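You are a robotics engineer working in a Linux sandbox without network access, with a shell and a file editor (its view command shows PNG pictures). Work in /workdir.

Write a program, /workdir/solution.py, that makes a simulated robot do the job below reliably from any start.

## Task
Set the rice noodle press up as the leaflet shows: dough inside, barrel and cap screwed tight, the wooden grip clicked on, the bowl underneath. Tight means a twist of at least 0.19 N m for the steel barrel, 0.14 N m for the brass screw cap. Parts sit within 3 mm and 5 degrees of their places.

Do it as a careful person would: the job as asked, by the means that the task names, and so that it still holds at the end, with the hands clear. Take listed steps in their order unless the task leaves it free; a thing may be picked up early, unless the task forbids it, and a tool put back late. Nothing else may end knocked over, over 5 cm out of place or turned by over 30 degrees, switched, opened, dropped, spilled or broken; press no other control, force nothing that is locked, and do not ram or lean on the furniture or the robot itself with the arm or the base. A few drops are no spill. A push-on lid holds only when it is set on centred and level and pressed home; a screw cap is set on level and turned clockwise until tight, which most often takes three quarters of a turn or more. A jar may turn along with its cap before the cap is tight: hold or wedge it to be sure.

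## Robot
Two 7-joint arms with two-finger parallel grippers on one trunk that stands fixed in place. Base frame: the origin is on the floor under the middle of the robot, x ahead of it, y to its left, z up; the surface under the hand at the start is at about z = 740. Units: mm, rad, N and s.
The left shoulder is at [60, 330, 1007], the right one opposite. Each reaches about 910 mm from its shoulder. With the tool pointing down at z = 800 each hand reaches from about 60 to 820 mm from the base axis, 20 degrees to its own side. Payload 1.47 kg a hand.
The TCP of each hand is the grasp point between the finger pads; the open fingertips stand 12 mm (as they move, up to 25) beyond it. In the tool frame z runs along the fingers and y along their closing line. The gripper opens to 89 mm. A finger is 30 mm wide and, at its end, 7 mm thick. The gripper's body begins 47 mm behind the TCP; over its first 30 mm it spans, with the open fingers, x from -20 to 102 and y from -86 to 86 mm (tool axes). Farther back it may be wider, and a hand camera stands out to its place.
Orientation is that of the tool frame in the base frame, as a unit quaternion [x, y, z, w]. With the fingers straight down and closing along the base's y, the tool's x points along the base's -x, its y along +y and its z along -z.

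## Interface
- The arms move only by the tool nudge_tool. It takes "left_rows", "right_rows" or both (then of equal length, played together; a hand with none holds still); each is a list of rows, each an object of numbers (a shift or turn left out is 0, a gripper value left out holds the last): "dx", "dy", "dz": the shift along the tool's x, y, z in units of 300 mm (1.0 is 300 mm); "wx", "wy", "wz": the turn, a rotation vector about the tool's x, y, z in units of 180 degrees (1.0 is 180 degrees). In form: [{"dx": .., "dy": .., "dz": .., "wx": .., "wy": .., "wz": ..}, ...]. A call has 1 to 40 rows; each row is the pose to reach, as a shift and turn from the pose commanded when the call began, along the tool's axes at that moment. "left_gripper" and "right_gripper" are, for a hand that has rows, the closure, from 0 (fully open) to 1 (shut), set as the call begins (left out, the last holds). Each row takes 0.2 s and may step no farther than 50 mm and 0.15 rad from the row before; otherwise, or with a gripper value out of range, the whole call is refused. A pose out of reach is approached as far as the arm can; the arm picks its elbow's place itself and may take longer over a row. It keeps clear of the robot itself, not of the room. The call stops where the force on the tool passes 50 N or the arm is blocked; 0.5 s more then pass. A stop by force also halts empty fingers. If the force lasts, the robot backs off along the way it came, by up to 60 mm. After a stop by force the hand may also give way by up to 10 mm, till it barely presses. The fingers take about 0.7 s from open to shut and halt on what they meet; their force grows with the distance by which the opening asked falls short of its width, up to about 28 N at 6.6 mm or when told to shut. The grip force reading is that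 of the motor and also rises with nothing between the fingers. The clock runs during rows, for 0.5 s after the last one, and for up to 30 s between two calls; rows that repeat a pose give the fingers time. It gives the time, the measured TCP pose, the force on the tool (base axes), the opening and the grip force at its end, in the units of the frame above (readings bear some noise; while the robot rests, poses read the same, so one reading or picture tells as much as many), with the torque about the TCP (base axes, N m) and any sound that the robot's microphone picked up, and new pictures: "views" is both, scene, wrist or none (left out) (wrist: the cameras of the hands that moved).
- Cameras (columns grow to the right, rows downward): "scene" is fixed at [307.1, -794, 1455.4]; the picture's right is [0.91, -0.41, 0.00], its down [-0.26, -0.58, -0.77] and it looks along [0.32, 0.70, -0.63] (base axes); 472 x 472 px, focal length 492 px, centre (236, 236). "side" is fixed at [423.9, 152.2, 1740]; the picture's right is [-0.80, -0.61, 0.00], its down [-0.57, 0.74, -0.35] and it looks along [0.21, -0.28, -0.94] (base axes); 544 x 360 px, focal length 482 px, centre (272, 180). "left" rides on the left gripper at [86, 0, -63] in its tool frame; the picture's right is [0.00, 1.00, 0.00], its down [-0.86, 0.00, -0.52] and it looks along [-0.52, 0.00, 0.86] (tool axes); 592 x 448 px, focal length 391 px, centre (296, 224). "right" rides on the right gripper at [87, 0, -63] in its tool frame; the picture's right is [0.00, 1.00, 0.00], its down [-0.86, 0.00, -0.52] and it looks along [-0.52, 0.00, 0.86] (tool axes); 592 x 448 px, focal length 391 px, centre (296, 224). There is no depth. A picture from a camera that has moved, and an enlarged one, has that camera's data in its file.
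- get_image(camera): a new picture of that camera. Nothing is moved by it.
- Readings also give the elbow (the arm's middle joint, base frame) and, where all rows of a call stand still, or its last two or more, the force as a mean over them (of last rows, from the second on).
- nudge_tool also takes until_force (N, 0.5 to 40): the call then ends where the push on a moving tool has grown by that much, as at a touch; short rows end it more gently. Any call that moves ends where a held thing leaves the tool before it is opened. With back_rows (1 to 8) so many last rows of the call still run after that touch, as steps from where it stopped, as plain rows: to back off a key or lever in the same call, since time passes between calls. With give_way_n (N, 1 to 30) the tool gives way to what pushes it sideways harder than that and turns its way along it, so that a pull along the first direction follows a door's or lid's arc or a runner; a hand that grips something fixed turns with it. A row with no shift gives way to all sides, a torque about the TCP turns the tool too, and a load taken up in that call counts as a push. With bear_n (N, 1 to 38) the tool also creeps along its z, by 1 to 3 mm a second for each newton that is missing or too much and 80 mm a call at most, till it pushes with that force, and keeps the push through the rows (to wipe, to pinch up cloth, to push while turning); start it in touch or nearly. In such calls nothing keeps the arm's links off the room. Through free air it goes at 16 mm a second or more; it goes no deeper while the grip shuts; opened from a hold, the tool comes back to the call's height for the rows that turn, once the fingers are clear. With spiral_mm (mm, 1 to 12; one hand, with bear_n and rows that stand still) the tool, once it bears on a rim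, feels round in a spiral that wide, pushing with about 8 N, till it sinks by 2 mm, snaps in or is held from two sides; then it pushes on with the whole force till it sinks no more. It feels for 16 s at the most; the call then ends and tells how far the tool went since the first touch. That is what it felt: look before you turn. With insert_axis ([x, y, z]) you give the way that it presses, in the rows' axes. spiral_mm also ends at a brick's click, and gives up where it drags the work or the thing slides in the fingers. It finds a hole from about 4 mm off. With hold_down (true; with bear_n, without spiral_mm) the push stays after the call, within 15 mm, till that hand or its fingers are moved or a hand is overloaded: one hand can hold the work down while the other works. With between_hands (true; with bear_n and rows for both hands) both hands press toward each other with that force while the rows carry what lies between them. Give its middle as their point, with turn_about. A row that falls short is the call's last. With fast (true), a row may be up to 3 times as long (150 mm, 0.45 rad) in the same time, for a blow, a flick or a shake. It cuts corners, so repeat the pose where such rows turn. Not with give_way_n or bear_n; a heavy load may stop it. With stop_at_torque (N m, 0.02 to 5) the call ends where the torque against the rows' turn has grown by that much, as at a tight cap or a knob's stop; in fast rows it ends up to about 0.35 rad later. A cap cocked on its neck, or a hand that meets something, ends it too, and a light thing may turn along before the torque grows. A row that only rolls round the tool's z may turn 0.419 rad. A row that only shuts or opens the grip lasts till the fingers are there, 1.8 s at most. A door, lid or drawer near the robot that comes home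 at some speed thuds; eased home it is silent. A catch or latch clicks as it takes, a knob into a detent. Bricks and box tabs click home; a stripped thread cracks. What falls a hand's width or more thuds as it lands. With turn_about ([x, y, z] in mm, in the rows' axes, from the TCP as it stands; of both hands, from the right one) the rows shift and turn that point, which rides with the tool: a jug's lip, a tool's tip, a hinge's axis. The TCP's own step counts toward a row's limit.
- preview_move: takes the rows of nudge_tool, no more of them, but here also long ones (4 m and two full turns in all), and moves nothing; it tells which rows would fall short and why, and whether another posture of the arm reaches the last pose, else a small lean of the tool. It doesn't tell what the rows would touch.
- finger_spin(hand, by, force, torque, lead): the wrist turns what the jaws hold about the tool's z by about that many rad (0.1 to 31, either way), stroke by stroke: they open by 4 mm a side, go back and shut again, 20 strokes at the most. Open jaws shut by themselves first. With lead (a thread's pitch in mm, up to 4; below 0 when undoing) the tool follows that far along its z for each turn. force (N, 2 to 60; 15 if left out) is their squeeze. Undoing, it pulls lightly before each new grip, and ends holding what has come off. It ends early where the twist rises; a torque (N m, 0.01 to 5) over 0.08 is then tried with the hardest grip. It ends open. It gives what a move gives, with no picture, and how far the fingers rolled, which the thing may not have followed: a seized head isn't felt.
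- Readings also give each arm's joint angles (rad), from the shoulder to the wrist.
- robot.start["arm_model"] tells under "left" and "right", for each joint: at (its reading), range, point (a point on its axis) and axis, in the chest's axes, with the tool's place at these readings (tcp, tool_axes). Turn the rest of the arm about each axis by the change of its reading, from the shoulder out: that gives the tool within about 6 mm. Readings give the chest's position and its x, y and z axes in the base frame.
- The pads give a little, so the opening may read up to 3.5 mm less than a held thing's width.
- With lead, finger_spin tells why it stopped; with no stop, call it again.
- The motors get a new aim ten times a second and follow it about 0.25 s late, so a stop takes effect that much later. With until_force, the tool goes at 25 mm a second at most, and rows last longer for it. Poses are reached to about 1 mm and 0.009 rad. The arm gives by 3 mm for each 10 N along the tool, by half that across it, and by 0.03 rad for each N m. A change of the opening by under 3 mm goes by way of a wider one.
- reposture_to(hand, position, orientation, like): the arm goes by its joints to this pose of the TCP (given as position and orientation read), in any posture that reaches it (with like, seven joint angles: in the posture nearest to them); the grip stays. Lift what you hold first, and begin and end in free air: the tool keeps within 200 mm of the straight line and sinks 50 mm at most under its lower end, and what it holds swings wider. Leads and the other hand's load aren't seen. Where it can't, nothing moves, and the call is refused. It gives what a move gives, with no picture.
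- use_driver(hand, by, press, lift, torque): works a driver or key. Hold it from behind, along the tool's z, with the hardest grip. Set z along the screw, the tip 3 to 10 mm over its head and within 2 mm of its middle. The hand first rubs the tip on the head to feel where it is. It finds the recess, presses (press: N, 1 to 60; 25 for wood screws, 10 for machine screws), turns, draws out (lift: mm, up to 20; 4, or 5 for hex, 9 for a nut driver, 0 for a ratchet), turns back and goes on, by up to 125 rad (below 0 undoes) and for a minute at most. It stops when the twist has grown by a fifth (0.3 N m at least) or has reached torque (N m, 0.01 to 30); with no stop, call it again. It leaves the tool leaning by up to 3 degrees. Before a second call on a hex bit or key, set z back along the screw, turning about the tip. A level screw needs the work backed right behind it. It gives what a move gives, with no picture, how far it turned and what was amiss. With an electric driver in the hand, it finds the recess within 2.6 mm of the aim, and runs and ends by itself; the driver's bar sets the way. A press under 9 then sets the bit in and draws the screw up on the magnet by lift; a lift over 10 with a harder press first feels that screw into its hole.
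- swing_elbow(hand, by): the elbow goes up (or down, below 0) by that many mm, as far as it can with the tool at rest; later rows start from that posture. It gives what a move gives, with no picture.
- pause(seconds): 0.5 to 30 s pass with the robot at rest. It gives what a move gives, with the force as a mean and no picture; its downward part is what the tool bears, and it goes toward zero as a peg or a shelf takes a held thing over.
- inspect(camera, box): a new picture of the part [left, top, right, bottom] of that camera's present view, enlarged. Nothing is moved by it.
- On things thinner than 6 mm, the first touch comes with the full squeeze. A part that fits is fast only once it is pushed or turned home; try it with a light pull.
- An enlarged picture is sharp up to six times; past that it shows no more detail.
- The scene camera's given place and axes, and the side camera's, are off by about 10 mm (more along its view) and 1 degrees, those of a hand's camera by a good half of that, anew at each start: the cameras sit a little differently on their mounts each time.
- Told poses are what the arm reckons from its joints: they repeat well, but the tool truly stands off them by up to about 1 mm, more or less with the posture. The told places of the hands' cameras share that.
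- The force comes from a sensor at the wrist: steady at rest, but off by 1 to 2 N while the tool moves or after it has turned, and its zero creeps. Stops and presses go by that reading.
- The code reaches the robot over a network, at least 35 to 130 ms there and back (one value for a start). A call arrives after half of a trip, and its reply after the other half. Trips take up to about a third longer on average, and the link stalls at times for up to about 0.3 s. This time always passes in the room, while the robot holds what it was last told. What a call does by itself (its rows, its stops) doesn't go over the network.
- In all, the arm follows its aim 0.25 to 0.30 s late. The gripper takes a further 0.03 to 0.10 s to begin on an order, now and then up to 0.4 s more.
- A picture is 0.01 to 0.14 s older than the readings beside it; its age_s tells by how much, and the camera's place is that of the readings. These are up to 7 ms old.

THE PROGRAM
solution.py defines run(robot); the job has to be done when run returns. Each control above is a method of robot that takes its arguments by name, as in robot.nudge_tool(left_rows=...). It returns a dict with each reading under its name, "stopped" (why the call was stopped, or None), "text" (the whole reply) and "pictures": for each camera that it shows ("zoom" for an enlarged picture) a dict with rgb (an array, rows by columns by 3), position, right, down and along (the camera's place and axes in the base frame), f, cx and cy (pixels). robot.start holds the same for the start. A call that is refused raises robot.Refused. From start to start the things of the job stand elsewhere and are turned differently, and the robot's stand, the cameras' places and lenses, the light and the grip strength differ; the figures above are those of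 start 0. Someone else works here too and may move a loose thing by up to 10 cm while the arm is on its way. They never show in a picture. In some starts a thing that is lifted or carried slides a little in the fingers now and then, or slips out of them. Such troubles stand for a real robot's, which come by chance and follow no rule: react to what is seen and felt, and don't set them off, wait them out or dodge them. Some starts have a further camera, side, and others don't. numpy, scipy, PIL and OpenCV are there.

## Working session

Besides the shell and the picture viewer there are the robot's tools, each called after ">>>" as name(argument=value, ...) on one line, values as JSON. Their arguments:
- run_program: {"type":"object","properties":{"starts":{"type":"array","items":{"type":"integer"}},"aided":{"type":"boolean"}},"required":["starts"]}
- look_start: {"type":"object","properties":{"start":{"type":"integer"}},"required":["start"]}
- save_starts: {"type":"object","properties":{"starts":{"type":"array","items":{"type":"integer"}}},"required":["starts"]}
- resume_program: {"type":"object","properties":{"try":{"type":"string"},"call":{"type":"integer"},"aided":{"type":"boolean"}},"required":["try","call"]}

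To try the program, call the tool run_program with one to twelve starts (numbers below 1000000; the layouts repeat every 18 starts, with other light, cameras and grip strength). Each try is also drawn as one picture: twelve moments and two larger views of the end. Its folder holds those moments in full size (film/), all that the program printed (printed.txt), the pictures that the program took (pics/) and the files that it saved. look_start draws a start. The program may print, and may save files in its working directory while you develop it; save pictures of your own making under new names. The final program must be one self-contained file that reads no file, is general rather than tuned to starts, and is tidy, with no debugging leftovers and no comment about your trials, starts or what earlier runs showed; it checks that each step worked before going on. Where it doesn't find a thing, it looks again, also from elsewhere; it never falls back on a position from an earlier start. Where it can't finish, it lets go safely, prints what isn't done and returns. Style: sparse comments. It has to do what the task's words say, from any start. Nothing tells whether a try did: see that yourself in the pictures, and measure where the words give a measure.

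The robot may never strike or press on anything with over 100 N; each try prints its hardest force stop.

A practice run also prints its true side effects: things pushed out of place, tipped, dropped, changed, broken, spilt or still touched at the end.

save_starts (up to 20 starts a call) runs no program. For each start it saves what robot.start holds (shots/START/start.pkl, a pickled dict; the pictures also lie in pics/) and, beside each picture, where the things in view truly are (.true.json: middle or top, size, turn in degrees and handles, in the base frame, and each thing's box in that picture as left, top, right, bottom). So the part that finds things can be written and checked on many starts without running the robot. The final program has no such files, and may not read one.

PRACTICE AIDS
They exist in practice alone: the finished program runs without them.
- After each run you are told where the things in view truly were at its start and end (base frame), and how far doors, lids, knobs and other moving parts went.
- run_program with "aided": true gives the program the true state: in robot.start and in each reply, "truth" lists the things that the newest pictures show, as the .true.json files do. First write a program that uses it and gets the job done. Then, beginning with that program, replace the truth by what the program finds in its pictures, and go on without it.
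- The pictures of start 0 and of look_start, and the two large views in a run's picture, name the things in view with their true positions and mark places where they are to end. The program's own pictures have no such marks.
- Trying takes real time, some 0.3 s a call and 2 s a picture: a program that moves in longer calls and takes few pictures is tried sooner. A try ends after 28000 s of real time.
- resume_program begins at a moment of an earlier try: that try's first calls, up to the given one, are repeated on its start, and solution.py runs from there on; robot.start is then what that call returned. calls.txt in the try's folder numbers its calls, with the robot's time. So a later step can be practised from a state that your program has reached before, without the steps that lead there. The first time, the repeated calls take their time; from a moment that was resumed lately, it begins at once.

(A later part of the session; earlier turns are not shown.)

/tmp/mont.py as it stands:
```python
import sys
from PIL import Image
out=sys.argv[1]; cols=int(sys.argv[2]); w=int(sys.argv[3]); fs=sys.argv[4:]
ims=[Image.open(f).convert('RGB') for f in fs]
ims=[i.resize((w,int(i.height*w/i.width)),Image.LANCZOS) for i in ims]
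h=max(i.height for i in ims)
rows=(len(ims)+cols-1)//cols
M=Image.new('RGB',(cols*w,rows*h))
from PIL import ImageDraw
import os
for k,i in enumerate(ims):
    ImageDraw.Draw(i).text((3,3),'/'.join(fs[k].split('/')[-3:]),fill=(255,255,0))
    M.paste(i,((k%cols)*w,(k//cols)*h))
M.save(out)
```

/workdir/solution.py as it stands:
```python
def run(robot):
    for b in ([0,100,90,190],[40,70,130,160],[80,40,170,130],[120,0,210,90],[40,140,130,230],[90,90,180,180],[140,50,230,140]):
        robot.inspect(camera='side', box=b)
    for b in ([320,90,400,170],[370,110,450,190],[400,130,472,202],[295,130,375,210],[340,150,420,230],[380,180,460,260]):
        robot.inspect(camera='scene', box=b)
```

View /workdir/view/a.png

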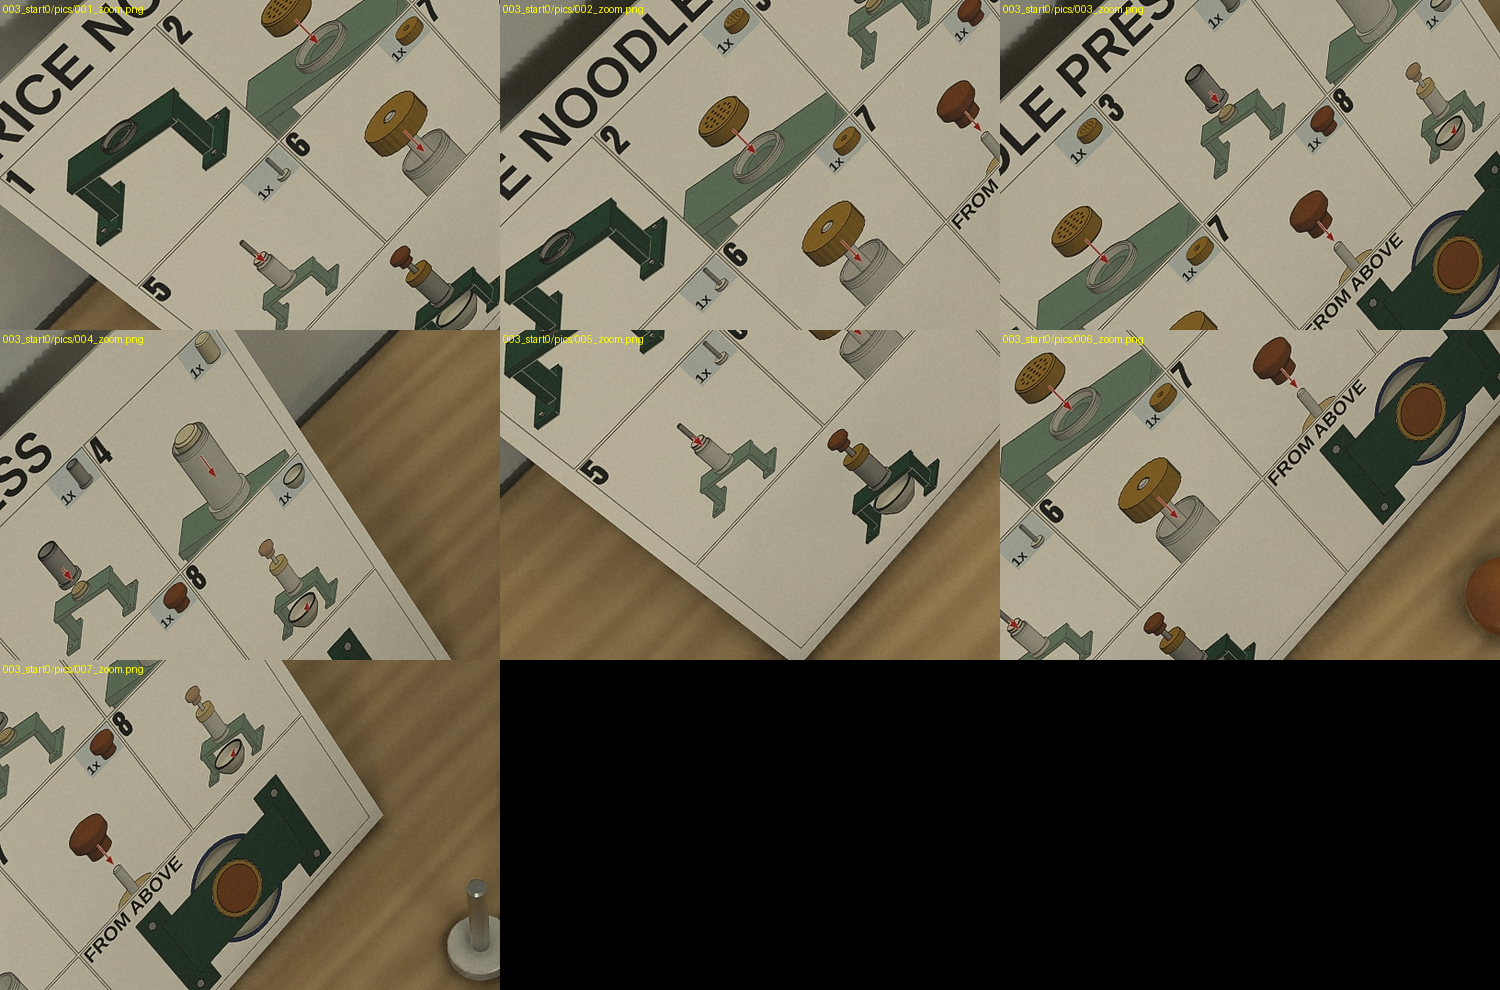

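View /workdir/view/b.png

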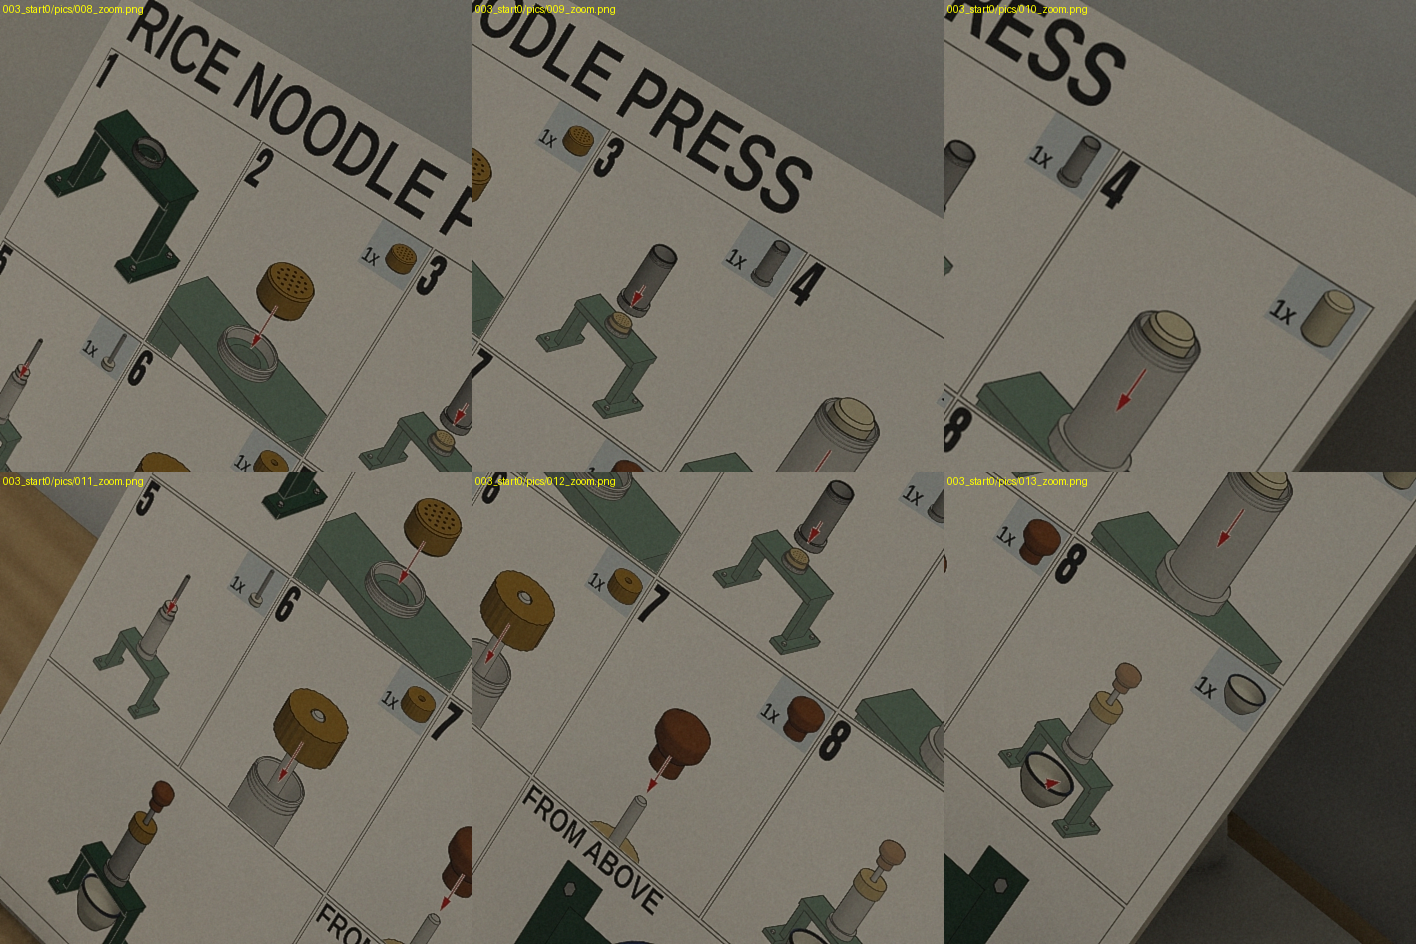

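View /workdir/view/c.png

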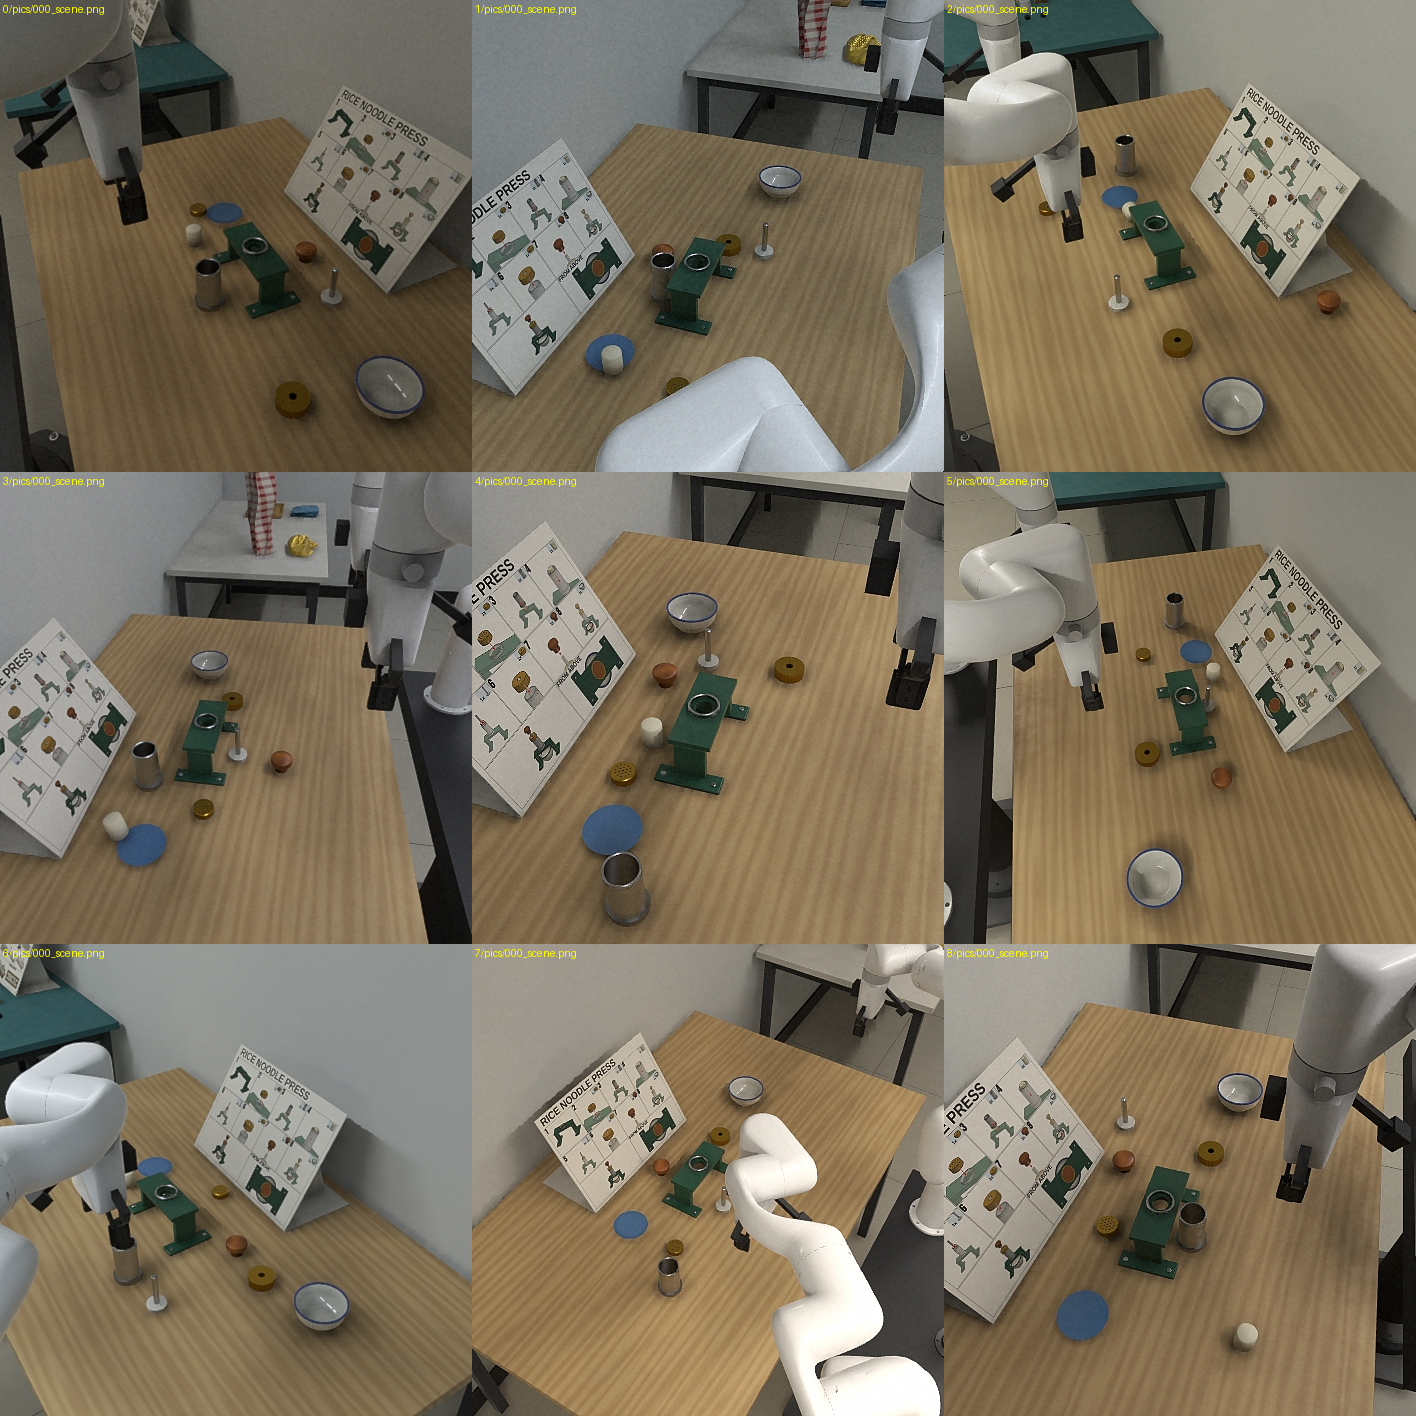

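View /workdir/view/d.png

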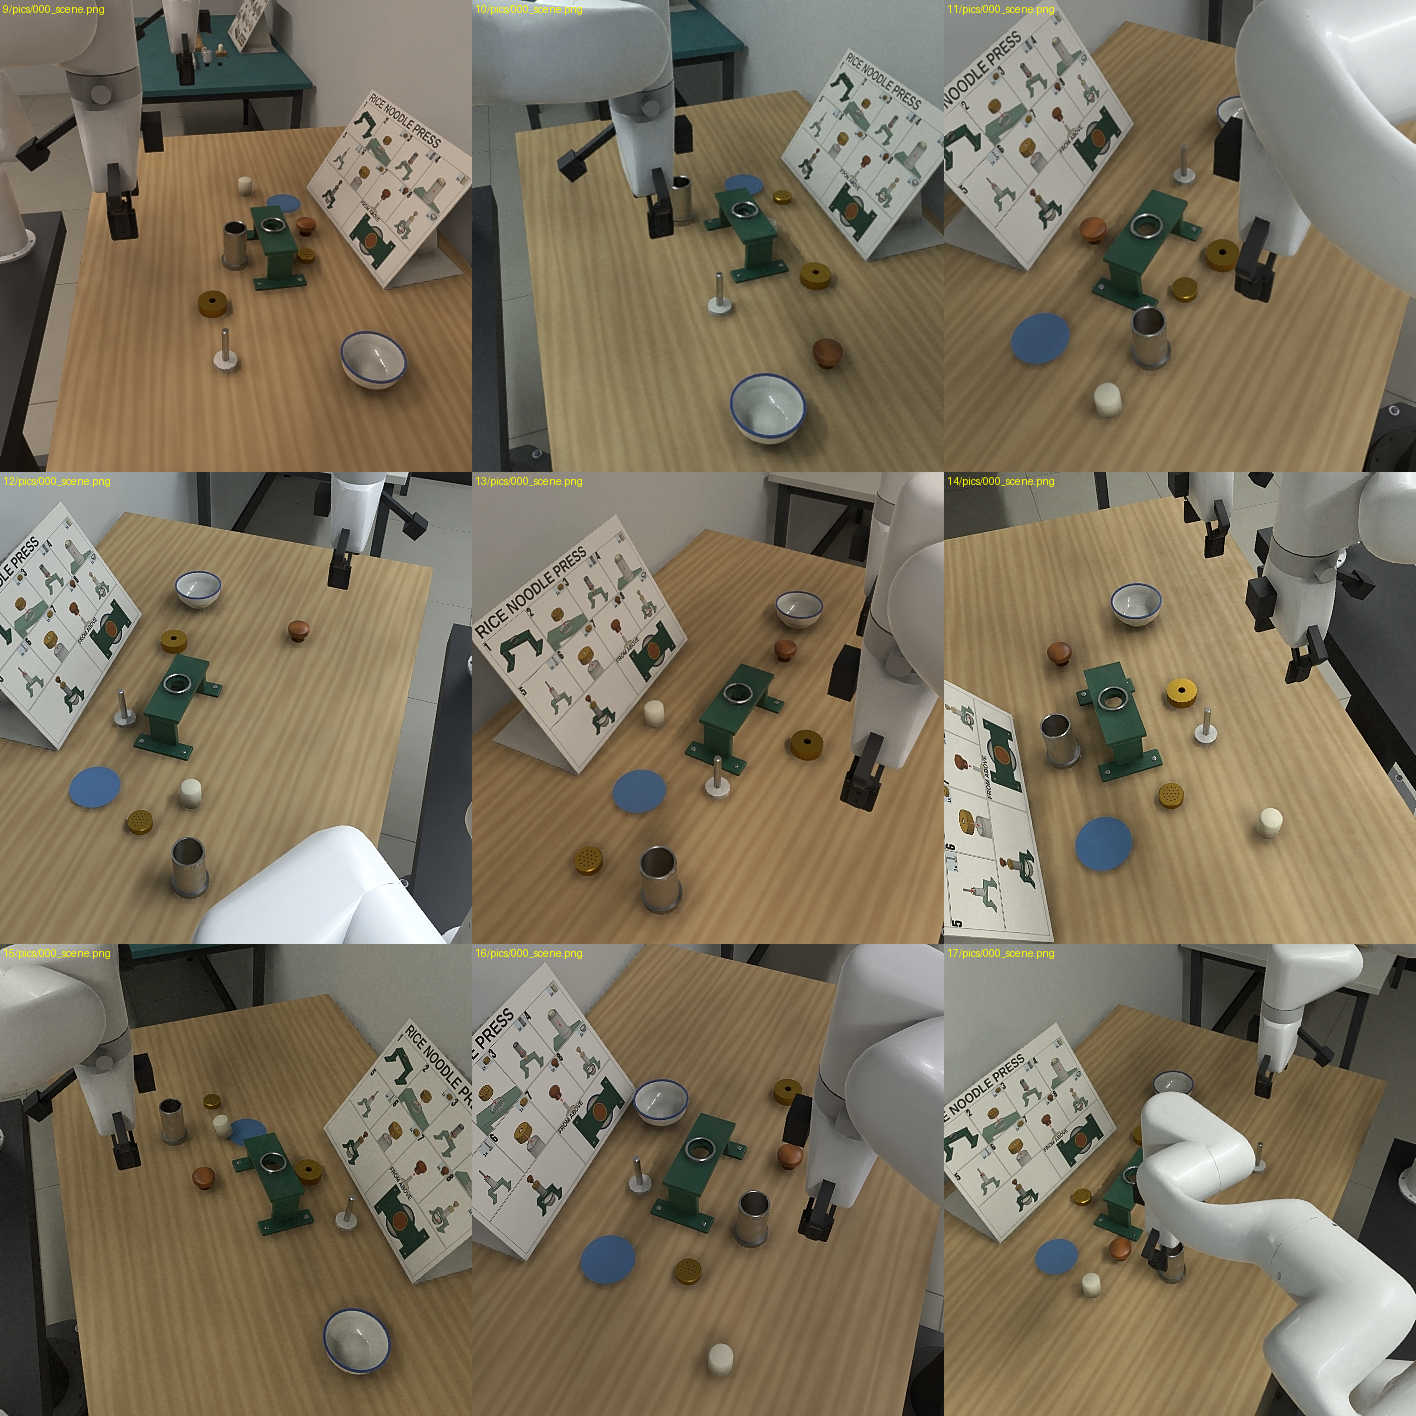

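```bash
mkdir -p /workdir/dev; cd /workdir; cp /tmp/mont.py dev/mont.py; cat > dev/lib0.py <<'EOF'
import numpy as np, pickle, math
from scipy.spatial.transform import Rotation as Rot
def Rz(a): return Rot.from_rotvec([0,0,a]).as_matrix()
DOWN=np.diag([-1.,1,-1])
def ori(yaw=0.,tilt=0.):
    # tilt>0: fingers point away from the camera side
    return Rz(yaw)@Rot.from_rotvec([0,-tilt,0]).as_matrix()@DOWN
class Bot:
    def __init__(s,robot):
        s.r=robot; s.st=dict(robot.start); s.log=[]; s.shots=[]
    def up(s,r):
        s.st.update(r); return r
    def pose(s,h):
        return np.array(s.st[h+'_position']),Rot.from_quat(s.st[h+'_orientation']).as_matrix()
    def rows(s,h,p,R,step=40,rstep=0.14):
        p0,R0=s.pose(h)
        R=R0 if R is None else R
        d=R0.T@(np.array(p,float)-p0); w=Rot.from_matrix(R0.T@R).as_rotvec()
        n=max(1,math.ceil(np.linalg.norm(d)/step),math.ceil(np.linalg.norm(w)/rstep))
        return [dict(zip(('dx','dy','dz','wx','wy','wz'),map(float,np.r_[d/300,w/np.pi]*k/n))) for k in range(1,n+1)]
    def nudge(s,h,rows,grip=None,**kw):
        a={h+'_rows':rows}
        if grip is not None: a[h+'_gripper']=float(grip)
        return s.up(s.r.nudge_tool(**a,**kw))
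    def go(s,h,p,R=None,grip=None,step=40,hold=0,**kw):
        rows=s.rows(h,p,R,step)
        r=s.nudge(h,rows+rows[-1:]*hold,grip,**kw)
        p1,R1=s.pose(h)
        print('go',h,np.round(p,1),'err',np.round(p1-p,1),'rot',None if R is None else np.round(Rot.from_matrix(R1@R.T).as_rotvec(),4),'F',r.get(h+'_ft_force'),'T',r.get(h+'_wrist_torque'),'o',r.get(h+'_opening'),r.get(h+'_gripper_force'),'q',r.get(h+'_joint angles'),r['stopped'],'t',r['t'])
        return r
    def shot(s,cam,box=None,tag=''):
        r=s.r.get_image(camera=cam) if box is None else s.r.inspect(camera=cam,box=[float(b) for b in box])
        pic=list(r['pictures'].values())[0]
        s.shots.append(dict(pic=pic,cam=cam,tag=tag,box=box,st={k:v for k,v in s.st.items() if k not in('pictures','text','arm_model')},truth=r.get('truth')))
        return pic
    def save(s): pickle.dump(s.shots,open('shots.pkl','wb'))
def proj(pic,P):
    d=np.asarray(P,float)-pic['position']
    z=d@np.array(pic['along'])
    return np.stack([pic['cx']+pic['f']*(d@np.array(pic['right']))/z,pic['cy']+pic['f']*(d@np.array(pic['down']))/z],-1)
def boxat(pic,P,r):
    u=proj(pic,P); k=r*pic['f']/np.linalg.norm(np.asarray(P,float)-pic['position'])
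    H,W=pic['rgb'].shape[:2]
    return [int(max(0,u[0]-k*1.32)),int(max(0,u[1]-k)),int(min(W,u[0]+k*1.32)),int(min(H,u[1]+k))]
EOF
cat > /tmp/e.py <<'EOF'
def run(robot):
    b=Bot(robot); h='right'
    C=np.array([650,-72,835.])
    r=b.go('left',[380,330,1080],ori())
    print(r['text'])
    for yaw,tilt,off in [(0,0,[-40,0,110]),(0,0,[-40,0,110]),(0.5,0,[-30,-20,170]),(-0.8,0,[0,0,100]),(-1.6,0,[0,0,100]),(-2.4,0,[0,0,100]),(-3.1,0,[0,0,100]),(-1.6,0.,[-40,-60,130]),(0,0.4,[-100,0,100]),(0,0.7,[-150,0,90])]:
        b.go(h,C+off,ori(yaw,tilt))
        pic=b.shot(h)
        b.shot(h,boxat(pic,C,40))
    print(robot.get_image(camera=h).keys(), pic.keys())
    b.shot('scene'); b.shot('side')
    b.save()
EOF
cat dev/lib0.py /tmp/e.py > solution.py
```

```text
(no output)
```

>>> run_program(starts=[0], aided=true)

```text
start 0: the program ran to its end; ended at 26 s after 34 calls; force stops 0; side effects: none; picture: runs/004_start0/film.png
truly, at the start (base frame, mm): brass noodle disc middle [627.0, 175.0, 748.0], turned 116.0 degrees; roll of rice dough middle [578.0, 65.0, 762.0], turned -31.0 degrees; press plunger middle [763.0, -221.0, 782.0], turned 112.0 degrees; blue-rimmed rice bowl middle [719.0, -451.0, 763.0], turned 0.0 degrees; steel barrel middle [540.0, -122.0, 787.0], turned 165.0 degrees; brass screw cap middle [577.0, -393.0, 750.0], turned -145.0 degrees; wooden palm grip middle [780.0, -91.0, 759.0], turned 36.0 degrees; blue dough plate middle [684.0, 141.0, 742.0], turned -64.0 degrees
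truly, at the end (base frame, mm): brass noodle disc middle [627.0, 175.0, 748.0], turned 116.0 degrees; roll of rice dough middle [578.0, 65.0, 762.0], turned -31.0 degrees; press plunger middle [763.0, -221.0, 782.0], turned 112.0 degrees; blue-rimmed rice bowl middle [719.0, -451.0, 763.0], turned 0.0 degrees; steel barrel middle [540.0, -122.0, 787.0], turned 165.0 degrees; brass screw cap middle [577.0, -393.0, 750.0], turned -145.0 degrees; wooden palm grip middle [780.0, -91.0, 759.0], turned 36.0 degrees; blue dough plate middle [684.0, 141.0, 742.0], turned -64.0 degrees
ht_orientation: [0.0, 1.0, 0.0, 0.0]
right_ft_force: [0.0, 0.0, 0.2]
right_wrist_torque: [0.0, 0.0, 0.0]
right_opening: 88.7
right_gripper_force: 0.1
right_joint angles: [1.344, -0.677, -0.716, 2.009, -0.426, 1.67, -2.438]
right_elbow: [59.1, -486.9, 1260.0]
left joints allow a turn about the tool's z of: [1.396, -6.283]
chest position: [-0.1, -0.0, 1006.9]
chest axes: [[1.0, 0.0, 0.0], [0.0, 1.0, 0.0], [0.0, 0.0, 1.0]]
go right [610. -72. 945.] err [ 0.9 -0.3  0.1] rot [-0.006  0.     0.002] F [0.2, 0.4, 0.4] T [-0.06, 0.01, 0.0] o 88.7 0.1 q [1.091, 0.691, -0.944, 1.412, 0.555, 1.323, -3.021] None t 5.1
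go right [610. -72. 945.] err [-1.1  0.7 -0.1] rot [ 0.006 -0.006  0.004] F [0.0, 0.1, -0.2] T [-0.02, 0.0, 0.0] o 88.7 0.0 q [1.101, 0.679, -0.944, 1.433, 0.559, 1.306, -3.025] None t 6.1
go right [ 620.  -92. 1005.] err [ 0.5  0.6 -0.3] rot [-0.002   0.0077 -0.0052] F [0.0, 0.4, -0.4] T [-0.05, 0.0, -0.01] o 88.7 0.0 q [-0.021, 0.559, 0.625, 1.267, -0.318, 1.419, -3.058] None t 8.6
go right [650. -72. 935.] err [ 0.3  0.2 -0.3] rot [0.0045 0.0003 0.0026] F [-0.6, 0.1, 0.4] T [-0.01, -0.07, 0.0] o 88.7 0.1 q [0.164, 0.674, 0.38, 1.227, -0.237, 1.281, -1.808] None t 11.4
go right [650. -72. 935.] err [-0.2 -1.2  0.5] rot [-0.0014 -0.0014 -0.0047] F [-0.3, -0.5, 1.6] T [0.07, -0.05, -0.01] o 88.7 0.0 q [0.251, 0.651, 0.243, 1.236, -0.155, 1.271, -1.047] None t 14.2
go right [650. -72. 935.] err [-0.4 -0.2 -0.1] rot [-0.0019 -0.0007 -0.0006] F [-0.6, -0.7, 1.7] T [0.11, -0.07, -0.01] o 88.7 0.1 q [0.34, 0.644, 0.11, 1.232, -0.07, 1.267, -0.291] None t 16.3
go right [650. -72. 935.] err [ 0.3  0.  -0.1] rot [0.     0.     0.0024] F [-0.5, -0.6, 1.5] T [0.1, -0.07, 0.0] o 88.7 0.1 q [0.415, 0.646, -0.005, 1.227, 0.003, 1.269, 0.368] None t 18.1
go right [ 610. -132.  965.] err [-0.2  0.1  1.1] rot [ 0.0014 -0.0043  0.0009] F [-0.2, -0.2, 1.4] T [0.04, -0.03, 0.0] o 88.7 0.0 q [0.159, 0.396, 0.23, 1.536, -0.093, 1.216, -1.14] None t 21.3
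go right [550. -72. 935.] err [ 0.   0.1 -0.7] rot [ 0.0024  0.0056 -0.0016] F [0.0, 0.6, 0.0] T [-0.09, -0.01, -0.05] o 88.7 0.0 q [0.136, 0.12, 0.405, 2.122, -0.435, 0.606, -2.29] None t 24.5
go right [500. -72. 925.] err [ 0.  -0.1  0.1] rot [-0.0014 -0.0004  0.0038] F [0.0, 1.6, 0.8] T [-0.18, 0.08, -0.16] o 88.7 0.0 q [0.176, -0.052, 0.391, 2.41, -1.129, 0.372, -1.58] None t 26.0
dict_keys(['stopped', 'text', 'taken', 'truth', 'pictures']) dict_keys(['position', 'right', 'down', 'along', 'f', 'cx', 'cy', 'age_s', 'rgb'])
```

```bash
cd /workdir; ls runs/004_start0 runs/004_start0/pics | tr '\n' ' '; head -c 1200 runs/004_start0/printed.txt; python3 dev/mont.py view/a.png 3 500 $(ls runs/004_start0/pics/*_right.png | sed -n '2p;4,11p');  python3 dev/mont.py view/b.png 3 500 $(ls runs/004_start0/pics/*_zoom.png | sed -n '1p;3,10p')
```

```text
runs/004_start0: calls.txt film film.png pics printed.txt shots.pkl solution.py  runs/004_start0/pics: 000_left.json 000_left.png 000_right.json 000_right.png 000_scene.json 000_scene.png 000_side.json 000_side.png 004_right.json 004_right.png 005_zoom.json 005_zoom.png 007_right.json 007_right.png 008_zoom.json 008_zoom.png 010_right.json 010_right.png 011_zoom.json 011_zoom.png 014_right.json 014_right.png 015_zoom.json 015_zoom.png 017_right.json 017_right.png 018_zoom.json 018_zoom.png 020_right.json 020_right.png 021_zoom.json 021_zoom.png 024_right.json 024_right.png 025_zoom.json 025_zoom.png 027_right.json 027_right.png 028_zoom.json 028_zoom.png 031_right.json 031_right.png 032_zoom.json 032_zoom.png 034_right.json 034_right.png 035_zoom.json 035_zoom.png 036_right.json 036_right.png 037_scene.json 037_scene.png 038_side.json 038_side.png go left [ 380  330 1080] err [ 0.2 -1.1  0.5] rot [0. 0. 0.] F [0.2, 0.4, -0.3]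 T [-0.05, 0.03, 0.0] o 88.7 0.0 q [0.712, -0.637, -0.497, 2.199, -0.288, 1.522, -2.826] None t 2.7
t: 2.7
left_position: [380.2, 328.9, 1080.5]
left_orientation: [0.0, 1.0, 0.0, 0.0]
left_ft_force: [0.2, 0.4, -0.3]
left_wrist_torque: [-0.05, 0.03, 0.0]
left_opening: 88.7
left_gripper_force: 0.0
left_joint angles: [0.712, -0.637, -0.497, 2.199, -0.288, 1.522, -2.826]
left_elbow: [-27.1, 439.0, 1269.9]
right_position: [392.0, -245.7, 1117.3]
right_orientation: [0.0, 1.0, 0.0, 0.0]
right_ft_force: [0.0, 0.0, 0.2]
right_wrist_torque: [0.0, 0.0, 0.0]
right_opening: 88.7
right_gripper_force: 0.1
right_joint angles: [1.344, -0.677, -0.716, 2.009, -0.426, 1.67, -2.438]
right_elbow: [59.1, -486.9, 1260.0]
left joints allow a turn about the tool's z of: [1.396, -6.283]
chest position: [-0.1, -0.0, 1006.9]
chest axes: [[1.0, 0.0, 0.0], [0.0, 1.0, 0.0], [0.0, 0.0, 1.0]]
go right [610. -72. 945.] err [ 0.9 -0.3  0.1] rot [-0.006  0.     0.002] F [0.2, 0.4, 0.4] T [-0.06, 0.01, 0.0] o 88.7 0.1 q [1.091, 0.691, -0.944, 1.412, 0.555, 1.323, -3.021] None t 5.1
go right [610. -72. 945.] err [-1.1  0.7 -0.1] rot [ 0.006 -
```

View /workdir/view/a.png

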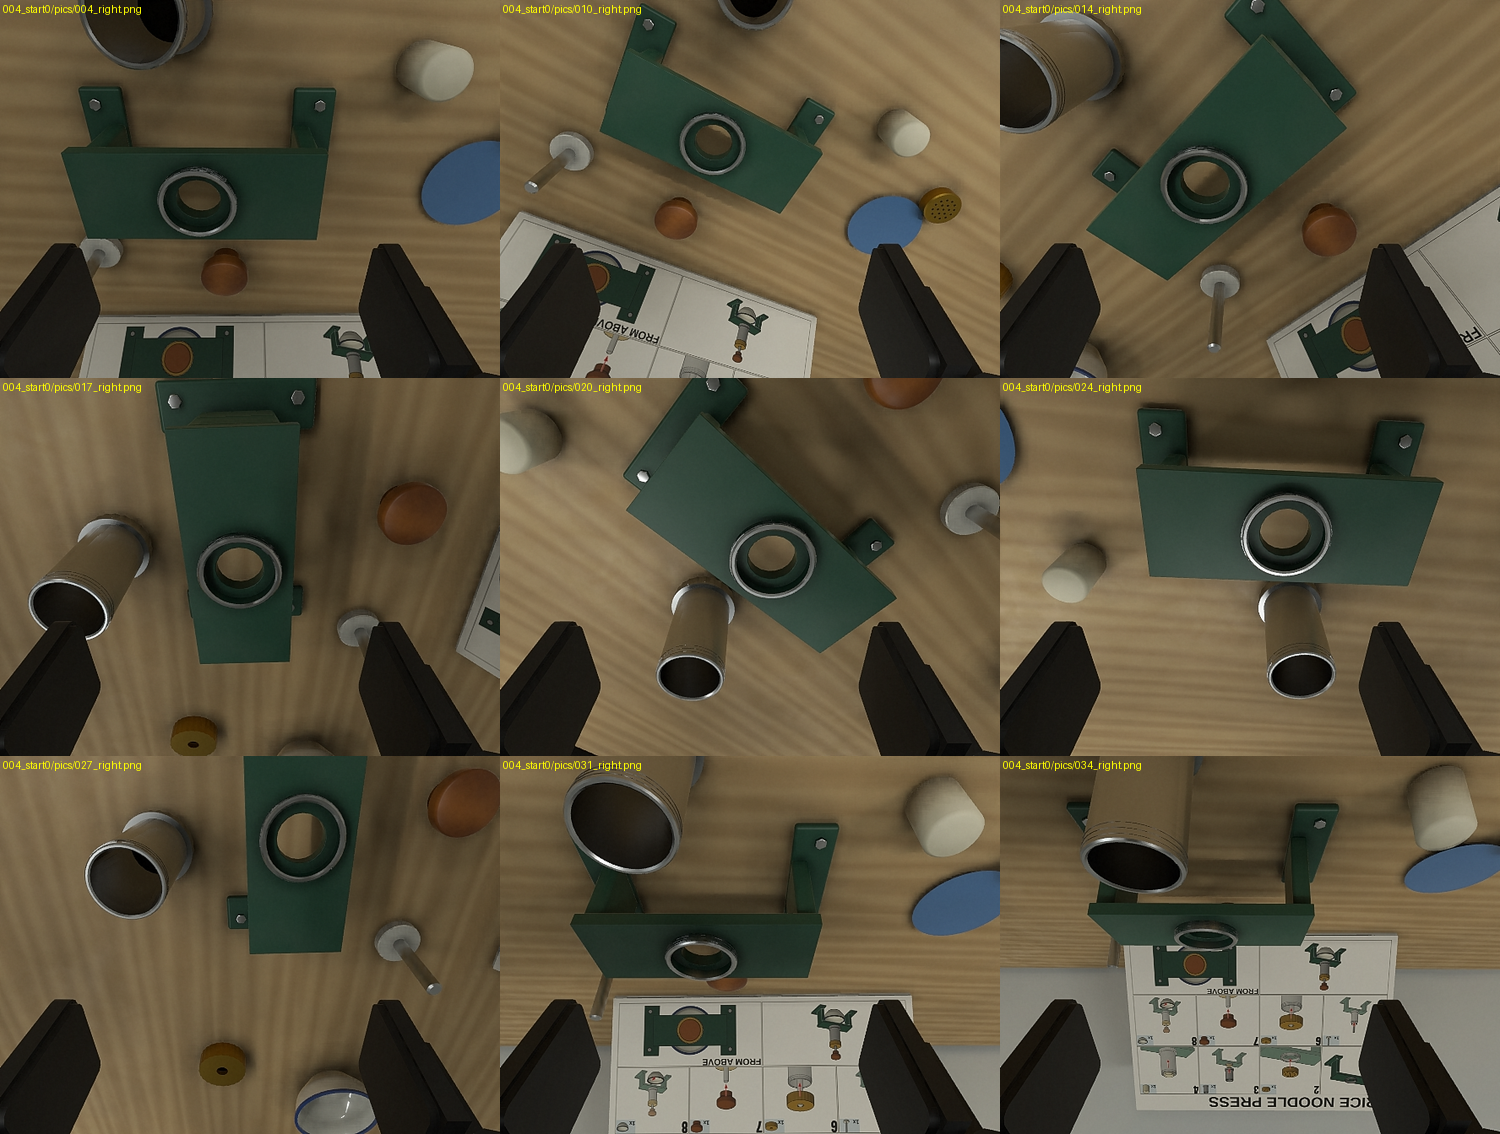

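View /workdir/view/b.png

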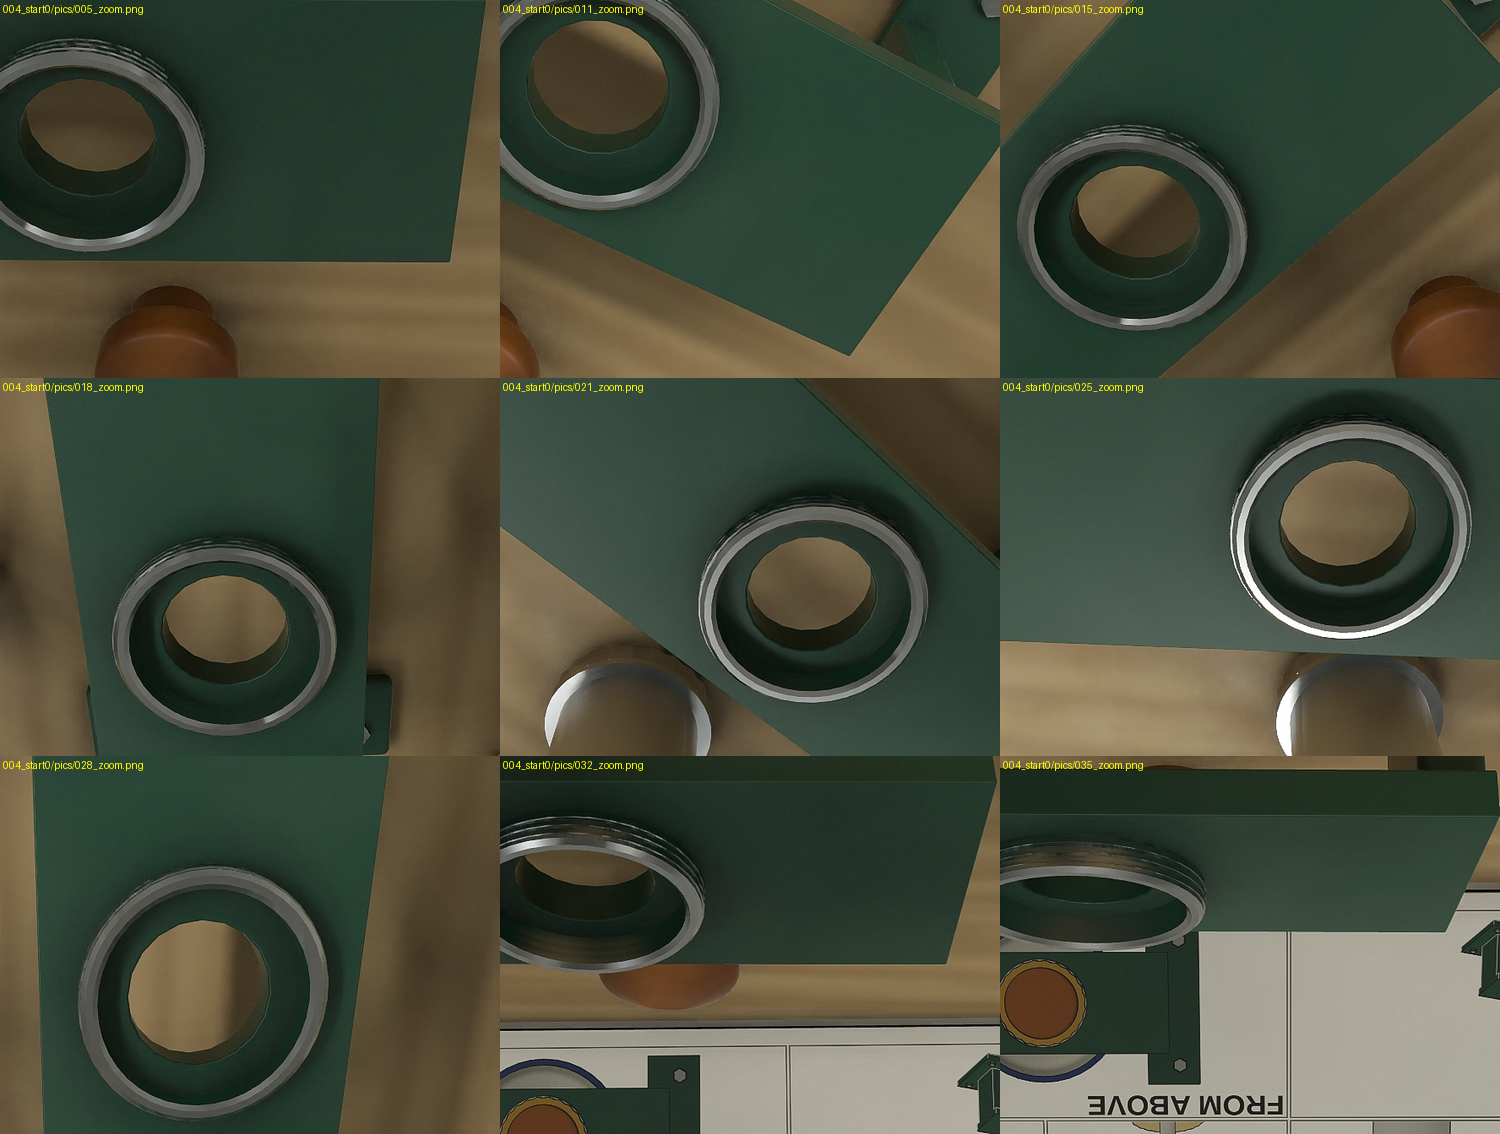

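```bash
cd /workdir; cat > dev/ba0.py <<'EOF'
import pickle, numpy as np, cv2
from scipy.optimize import least_squares
from scipy.spatial.transform import Rotation as Rot
S=pickle.load(open('runs/004_start0/shots.pkl','rb'))
full=[s for s in S if s['cam']=='right' and s['box'] is None]
full=[full[0]]+full[2:]
k=592/500
def m(i,x,y): return np.array([(x-(i%3)*500)*k,(y-(i//3)*378)*k])
# corners: A near-right(-x,-y) B near-left(-x,+y) C far-left D far-right ; bolts a,b,c,d ; collar O
obs={0:dict(A=(62,153),B=(328,154),C=(316,239),D=(87,238),a=(94,104),b=(320,106),O=(197,202)),
1:dict(C=(780,213),D=(600,131),B=(821,153),a=(648,24),b=(819,119),O=(713,144)),
2:dict(A=(1262,39),D=(1346,128),C=(1168,279),B=(1087,229),a=(1257,6),d=(1336,94),b=(1109,176),O=(1204,186)),
3:dict(B=(201,663),C=(290,661),A=(166,428),D=(300,424),a=(174,401),d=(298,397),O=(239,572)),
4:dict(O=(773,561)),5:dict(O=(1287,535)),6:dict(O=(303,837)),
7:dict(O=(701,960),A=(571,924),B=(821,924),C=(808,978),D=(605,978),b=(821,844)),
8:dict(O=(1205,937),A=(1088,914),B=(1314,915),C=(1301,946),D=(1107,944),b=(1320,824))}
def cam(p): return np.array(p['position']),np.array([p['right'],p['down'],p['along']]).T
def ray(i,u):
    p=full[i]['pic'];c,R=cam(p); d=R@np.r_[(u-[p['cx'],p['cy']])/p['f'],1]; return c,d/np.linalg.norm(d)
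for i,o in obs.items():
    for n,u in o.items():
        c,d=ray(i,m(i,*u)); z={'O':840}.get(n,750 if n.islower() else 830)
        print(i,n,np.round(c+d*(z-c[2])/d[2]),end='; ')
    print()
for s in full[:3]:
    p=np.array(s['st']['right_position']);R=Rot.from_quat(s['st']['right_orientation']).as_matrix();c,Rc=cam(s['pic'])
    print(R.T@(c-p),(R.T@Rc).round(4).ravel(),s['pic']['age_s'],s['st']['right_orientation'])
print({k:v for k,v in S[1]['pic'].items() if k!='rgb'},S[1]['box'],S[1]['pic']['rgb'].shape)
EOF
python3 dev/ba0.py; cat runs/004_start0/calls.txt | head -8
```

```text
0 A [ 607. -185.  830.]; 0 B [607. -27. 830.]; 0 C [672. -27. 830.]; 0 D [ 672. -186.  830.]; 0 a [ 602. -197.  750.]; 0 b [603. -18. 750.]; 0 O [ 635. -105.  840.]; 
1 C [679. -30. 830.]; 1 D [ 678. -190.  830.]; 1 B [614. -32. 830.]; 1 a [ 607. -199.  750.]; 1 b [607. -21. 750.]; 1 O [ 643. -111.  840.]; 
2 A [608. -20. 830.]; 2 D [671. -19. 830.]; 2 C [ 671. -176.  830.]; 2 B [ 607. -176.  830.]; 2 a [600. -13. 750.]; 2 d [683. -12. 750.]; 2 b [ 599. -191.  750.]; 2 O [637. -94. 840.]; 
3 B [ 612. -169.  830.]; 3 C [ 676. -169.  830.]; 3 A [612. -11. 830.]; 3 D [676. -11. 830.]; 3 a [601.  -5. 750.]; 3 d [685.  -5. 750.]; 3 O [644. -86. 840.]; 
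4 O [654. -86. 840.]; 
5 O [662. -92. 840.]; 
6 O [641. -90. 840.]; 
7 O [ 626. -104.  840.]; 7 A [ 601. -181.  830.]; 7 B [601. -29. 830.]; 7 C [665. -28. 830.]; 7 D [ 665. -184.  830.]; 7 b [602. -19. 750.]; 
8 O [ 605. -103.  840.]; 8 A [ 590. -177.  830.]; 8 B [590. -31. 830.]; 8 C [653. -29. 830.]; 8 D [ 650. -189.  830.]; 8 b [601. -19. 750.]; 
[ 86.600206    -0.20599794 -63.19938201] [ 7.000e-04 -8.566e-01 -5.160e-01  1.000e+00  8.000e-04 -2.000e-04
  6.000e-04 -5.160e-01  8.566e-01] 0.045 [-0.001, 1.0, -0.003, 0.0]
[ 86.6776866   -0.18707916 -63.23040129] [-1.000e-04 -8.554e-01 -5.179e-01  1.000e+00  9.000e-04 -1.400e-03
  1.700e-03 -5.178e-01  8.555e-01] 0.021 [-0.245, 0.97, 0.0, -0.004]
[ 86.4143768   -0.21537781 -63.60761822] [-3.000e-04 -8.560e-01 -5.171e-01  1.000e+00 -6.000e-04 -1.000e-04
 -2.000e-04 -5.170e-01  8.561e-01] 0.037 [0.388, 0.921, 0.002, -0.001]
{'position': array([ 524. ,  -72.2, 1008.3]), 'right': array([-0.0032,  1.    , -0.0051]), 'down': array([0.8561, 0.0053, 0.5169]), 'along': array([ 0.5169, -0.0027, -0.8561]), 'f': 1200.3, 'cx': 291.4, 'cy': 122.8, 'age_s': 0.045} [201, 184, 394, 330] (448, 592, 3)
1 2.7 s nudge_tool
2 5.1 s nudge_tool
3 5.2 s get_image
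4 5.3 s inspect
5 6.1 s nudge_tool
6 6.2 s get_image
7 6.3 s inspect
8 8.6 s nudge_tool
```

```bash
cd /workdir; cat >> dev/ba0.py <<'EOF'
print('---')
def Rz(a): return Rot.from_rotvec([0,0,a]).as_matrix()
def pts(x):
    cx,cy,yaw,hw,hl,zt,bx,by,zb,zo=x[:10]
    L=dict(A=(-hw,-hl,zt),B=(-hw,hl,zt),C=(hw,hl,zt),D=(hw,-hl,zt),a=(-bx,-by,zb),b=(-bx,by,zb),c=(bx,by,zb),d=(bx,-by,zb),O=(0,0,zo))
    return {k:Rz(yaw)@np.array(v)+[cx,cy,0] for k,v in L.items()}
obs[2]=dict(A=(1262,39),D=(1346,128),C=(1168,279),B=(1087,229),a=(1257,6),d=(1336,94),b=(1109,176),O=(1204,186))
sw=dict(A='B',B='A',C='D',D='C',a='b',b='a',c='d',d='c',O='O')
for i in (2,3): obs[i]={sw[k]:v for k,v in obs[i].items()}
def res(x):
    P=pts(x);r=[]
    for i,o in obs.items():
        p=full[i]['pic'];c,R=cam(p);c=c+R@x[10:13];R=R@Rot.from_rotvec(x[13:16]).as_matrix()
        for n,u in o.items():
            d=R.T@(P[n]-c); r+=list(np.array([p['cx'],p['cy']])+p['f']*d[:2]/d[2]-m(i,*u))
    return np.r_[r,x[10:13]/10,x[13:16]/0.02]
x=least_squares(res,[640,-100,0,33,85,820,42,90,750,830,0,0,0,0,0,0],loss='soft_l1').x
print(x.round(4)); print(res(x).round(1))
EOF
python3 dev/ba0.py | sed -n '/---/,$p'
```

```text
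---
[ 6.501290e+02 -1.005528e+02 -2.600000e-03  3.322840e+01  8.174610e+01
  8.249526e+02  4.190840e+01  8.936410e+01  7.516382e+02  8.296451e+02
  6.251000e+00  8.506000e+00  1.857500e+00  1.010000e-02  3.500000e-03
  2.200000e-03]
[-0.8 -0.1 -0.9  0.5 -0.2  0.3  0.9  0.   0.4  0.8 -0.2 -0.   0.4  1.5
 -0.2 -0.2  0.2 -0.7  1.3  0.1  0.4  0.1  0.3  0.5 -0.2  0.3  0.9 -4.
  0.1 -1.2 -0.8  0.7 -0.3  0.1  0.4 -1.3  0.1  0.3 -0.   0.2  0.6  0.3
 -0.6  0.2 -0.7 -0.2 -0.4  0.8 -0.4  0.3  0.3 -0.2  0.4 -0.4  1.   0.1
  0.4 -0.5 -0.1  0.1 -0.1  2.2  0.3 -1.4 -0.9 -0.   0.4 -0.1 -1.3 -1.
  0.7 -0.8 -0.5 -0.5  1.1  0.  -0.4  0.4 -0.7  0.1 -1.7 -0.8 16.2  1.1
 -0.9  0.3  0.6  0.9  0.2  0.5  0.2  0.1]
```

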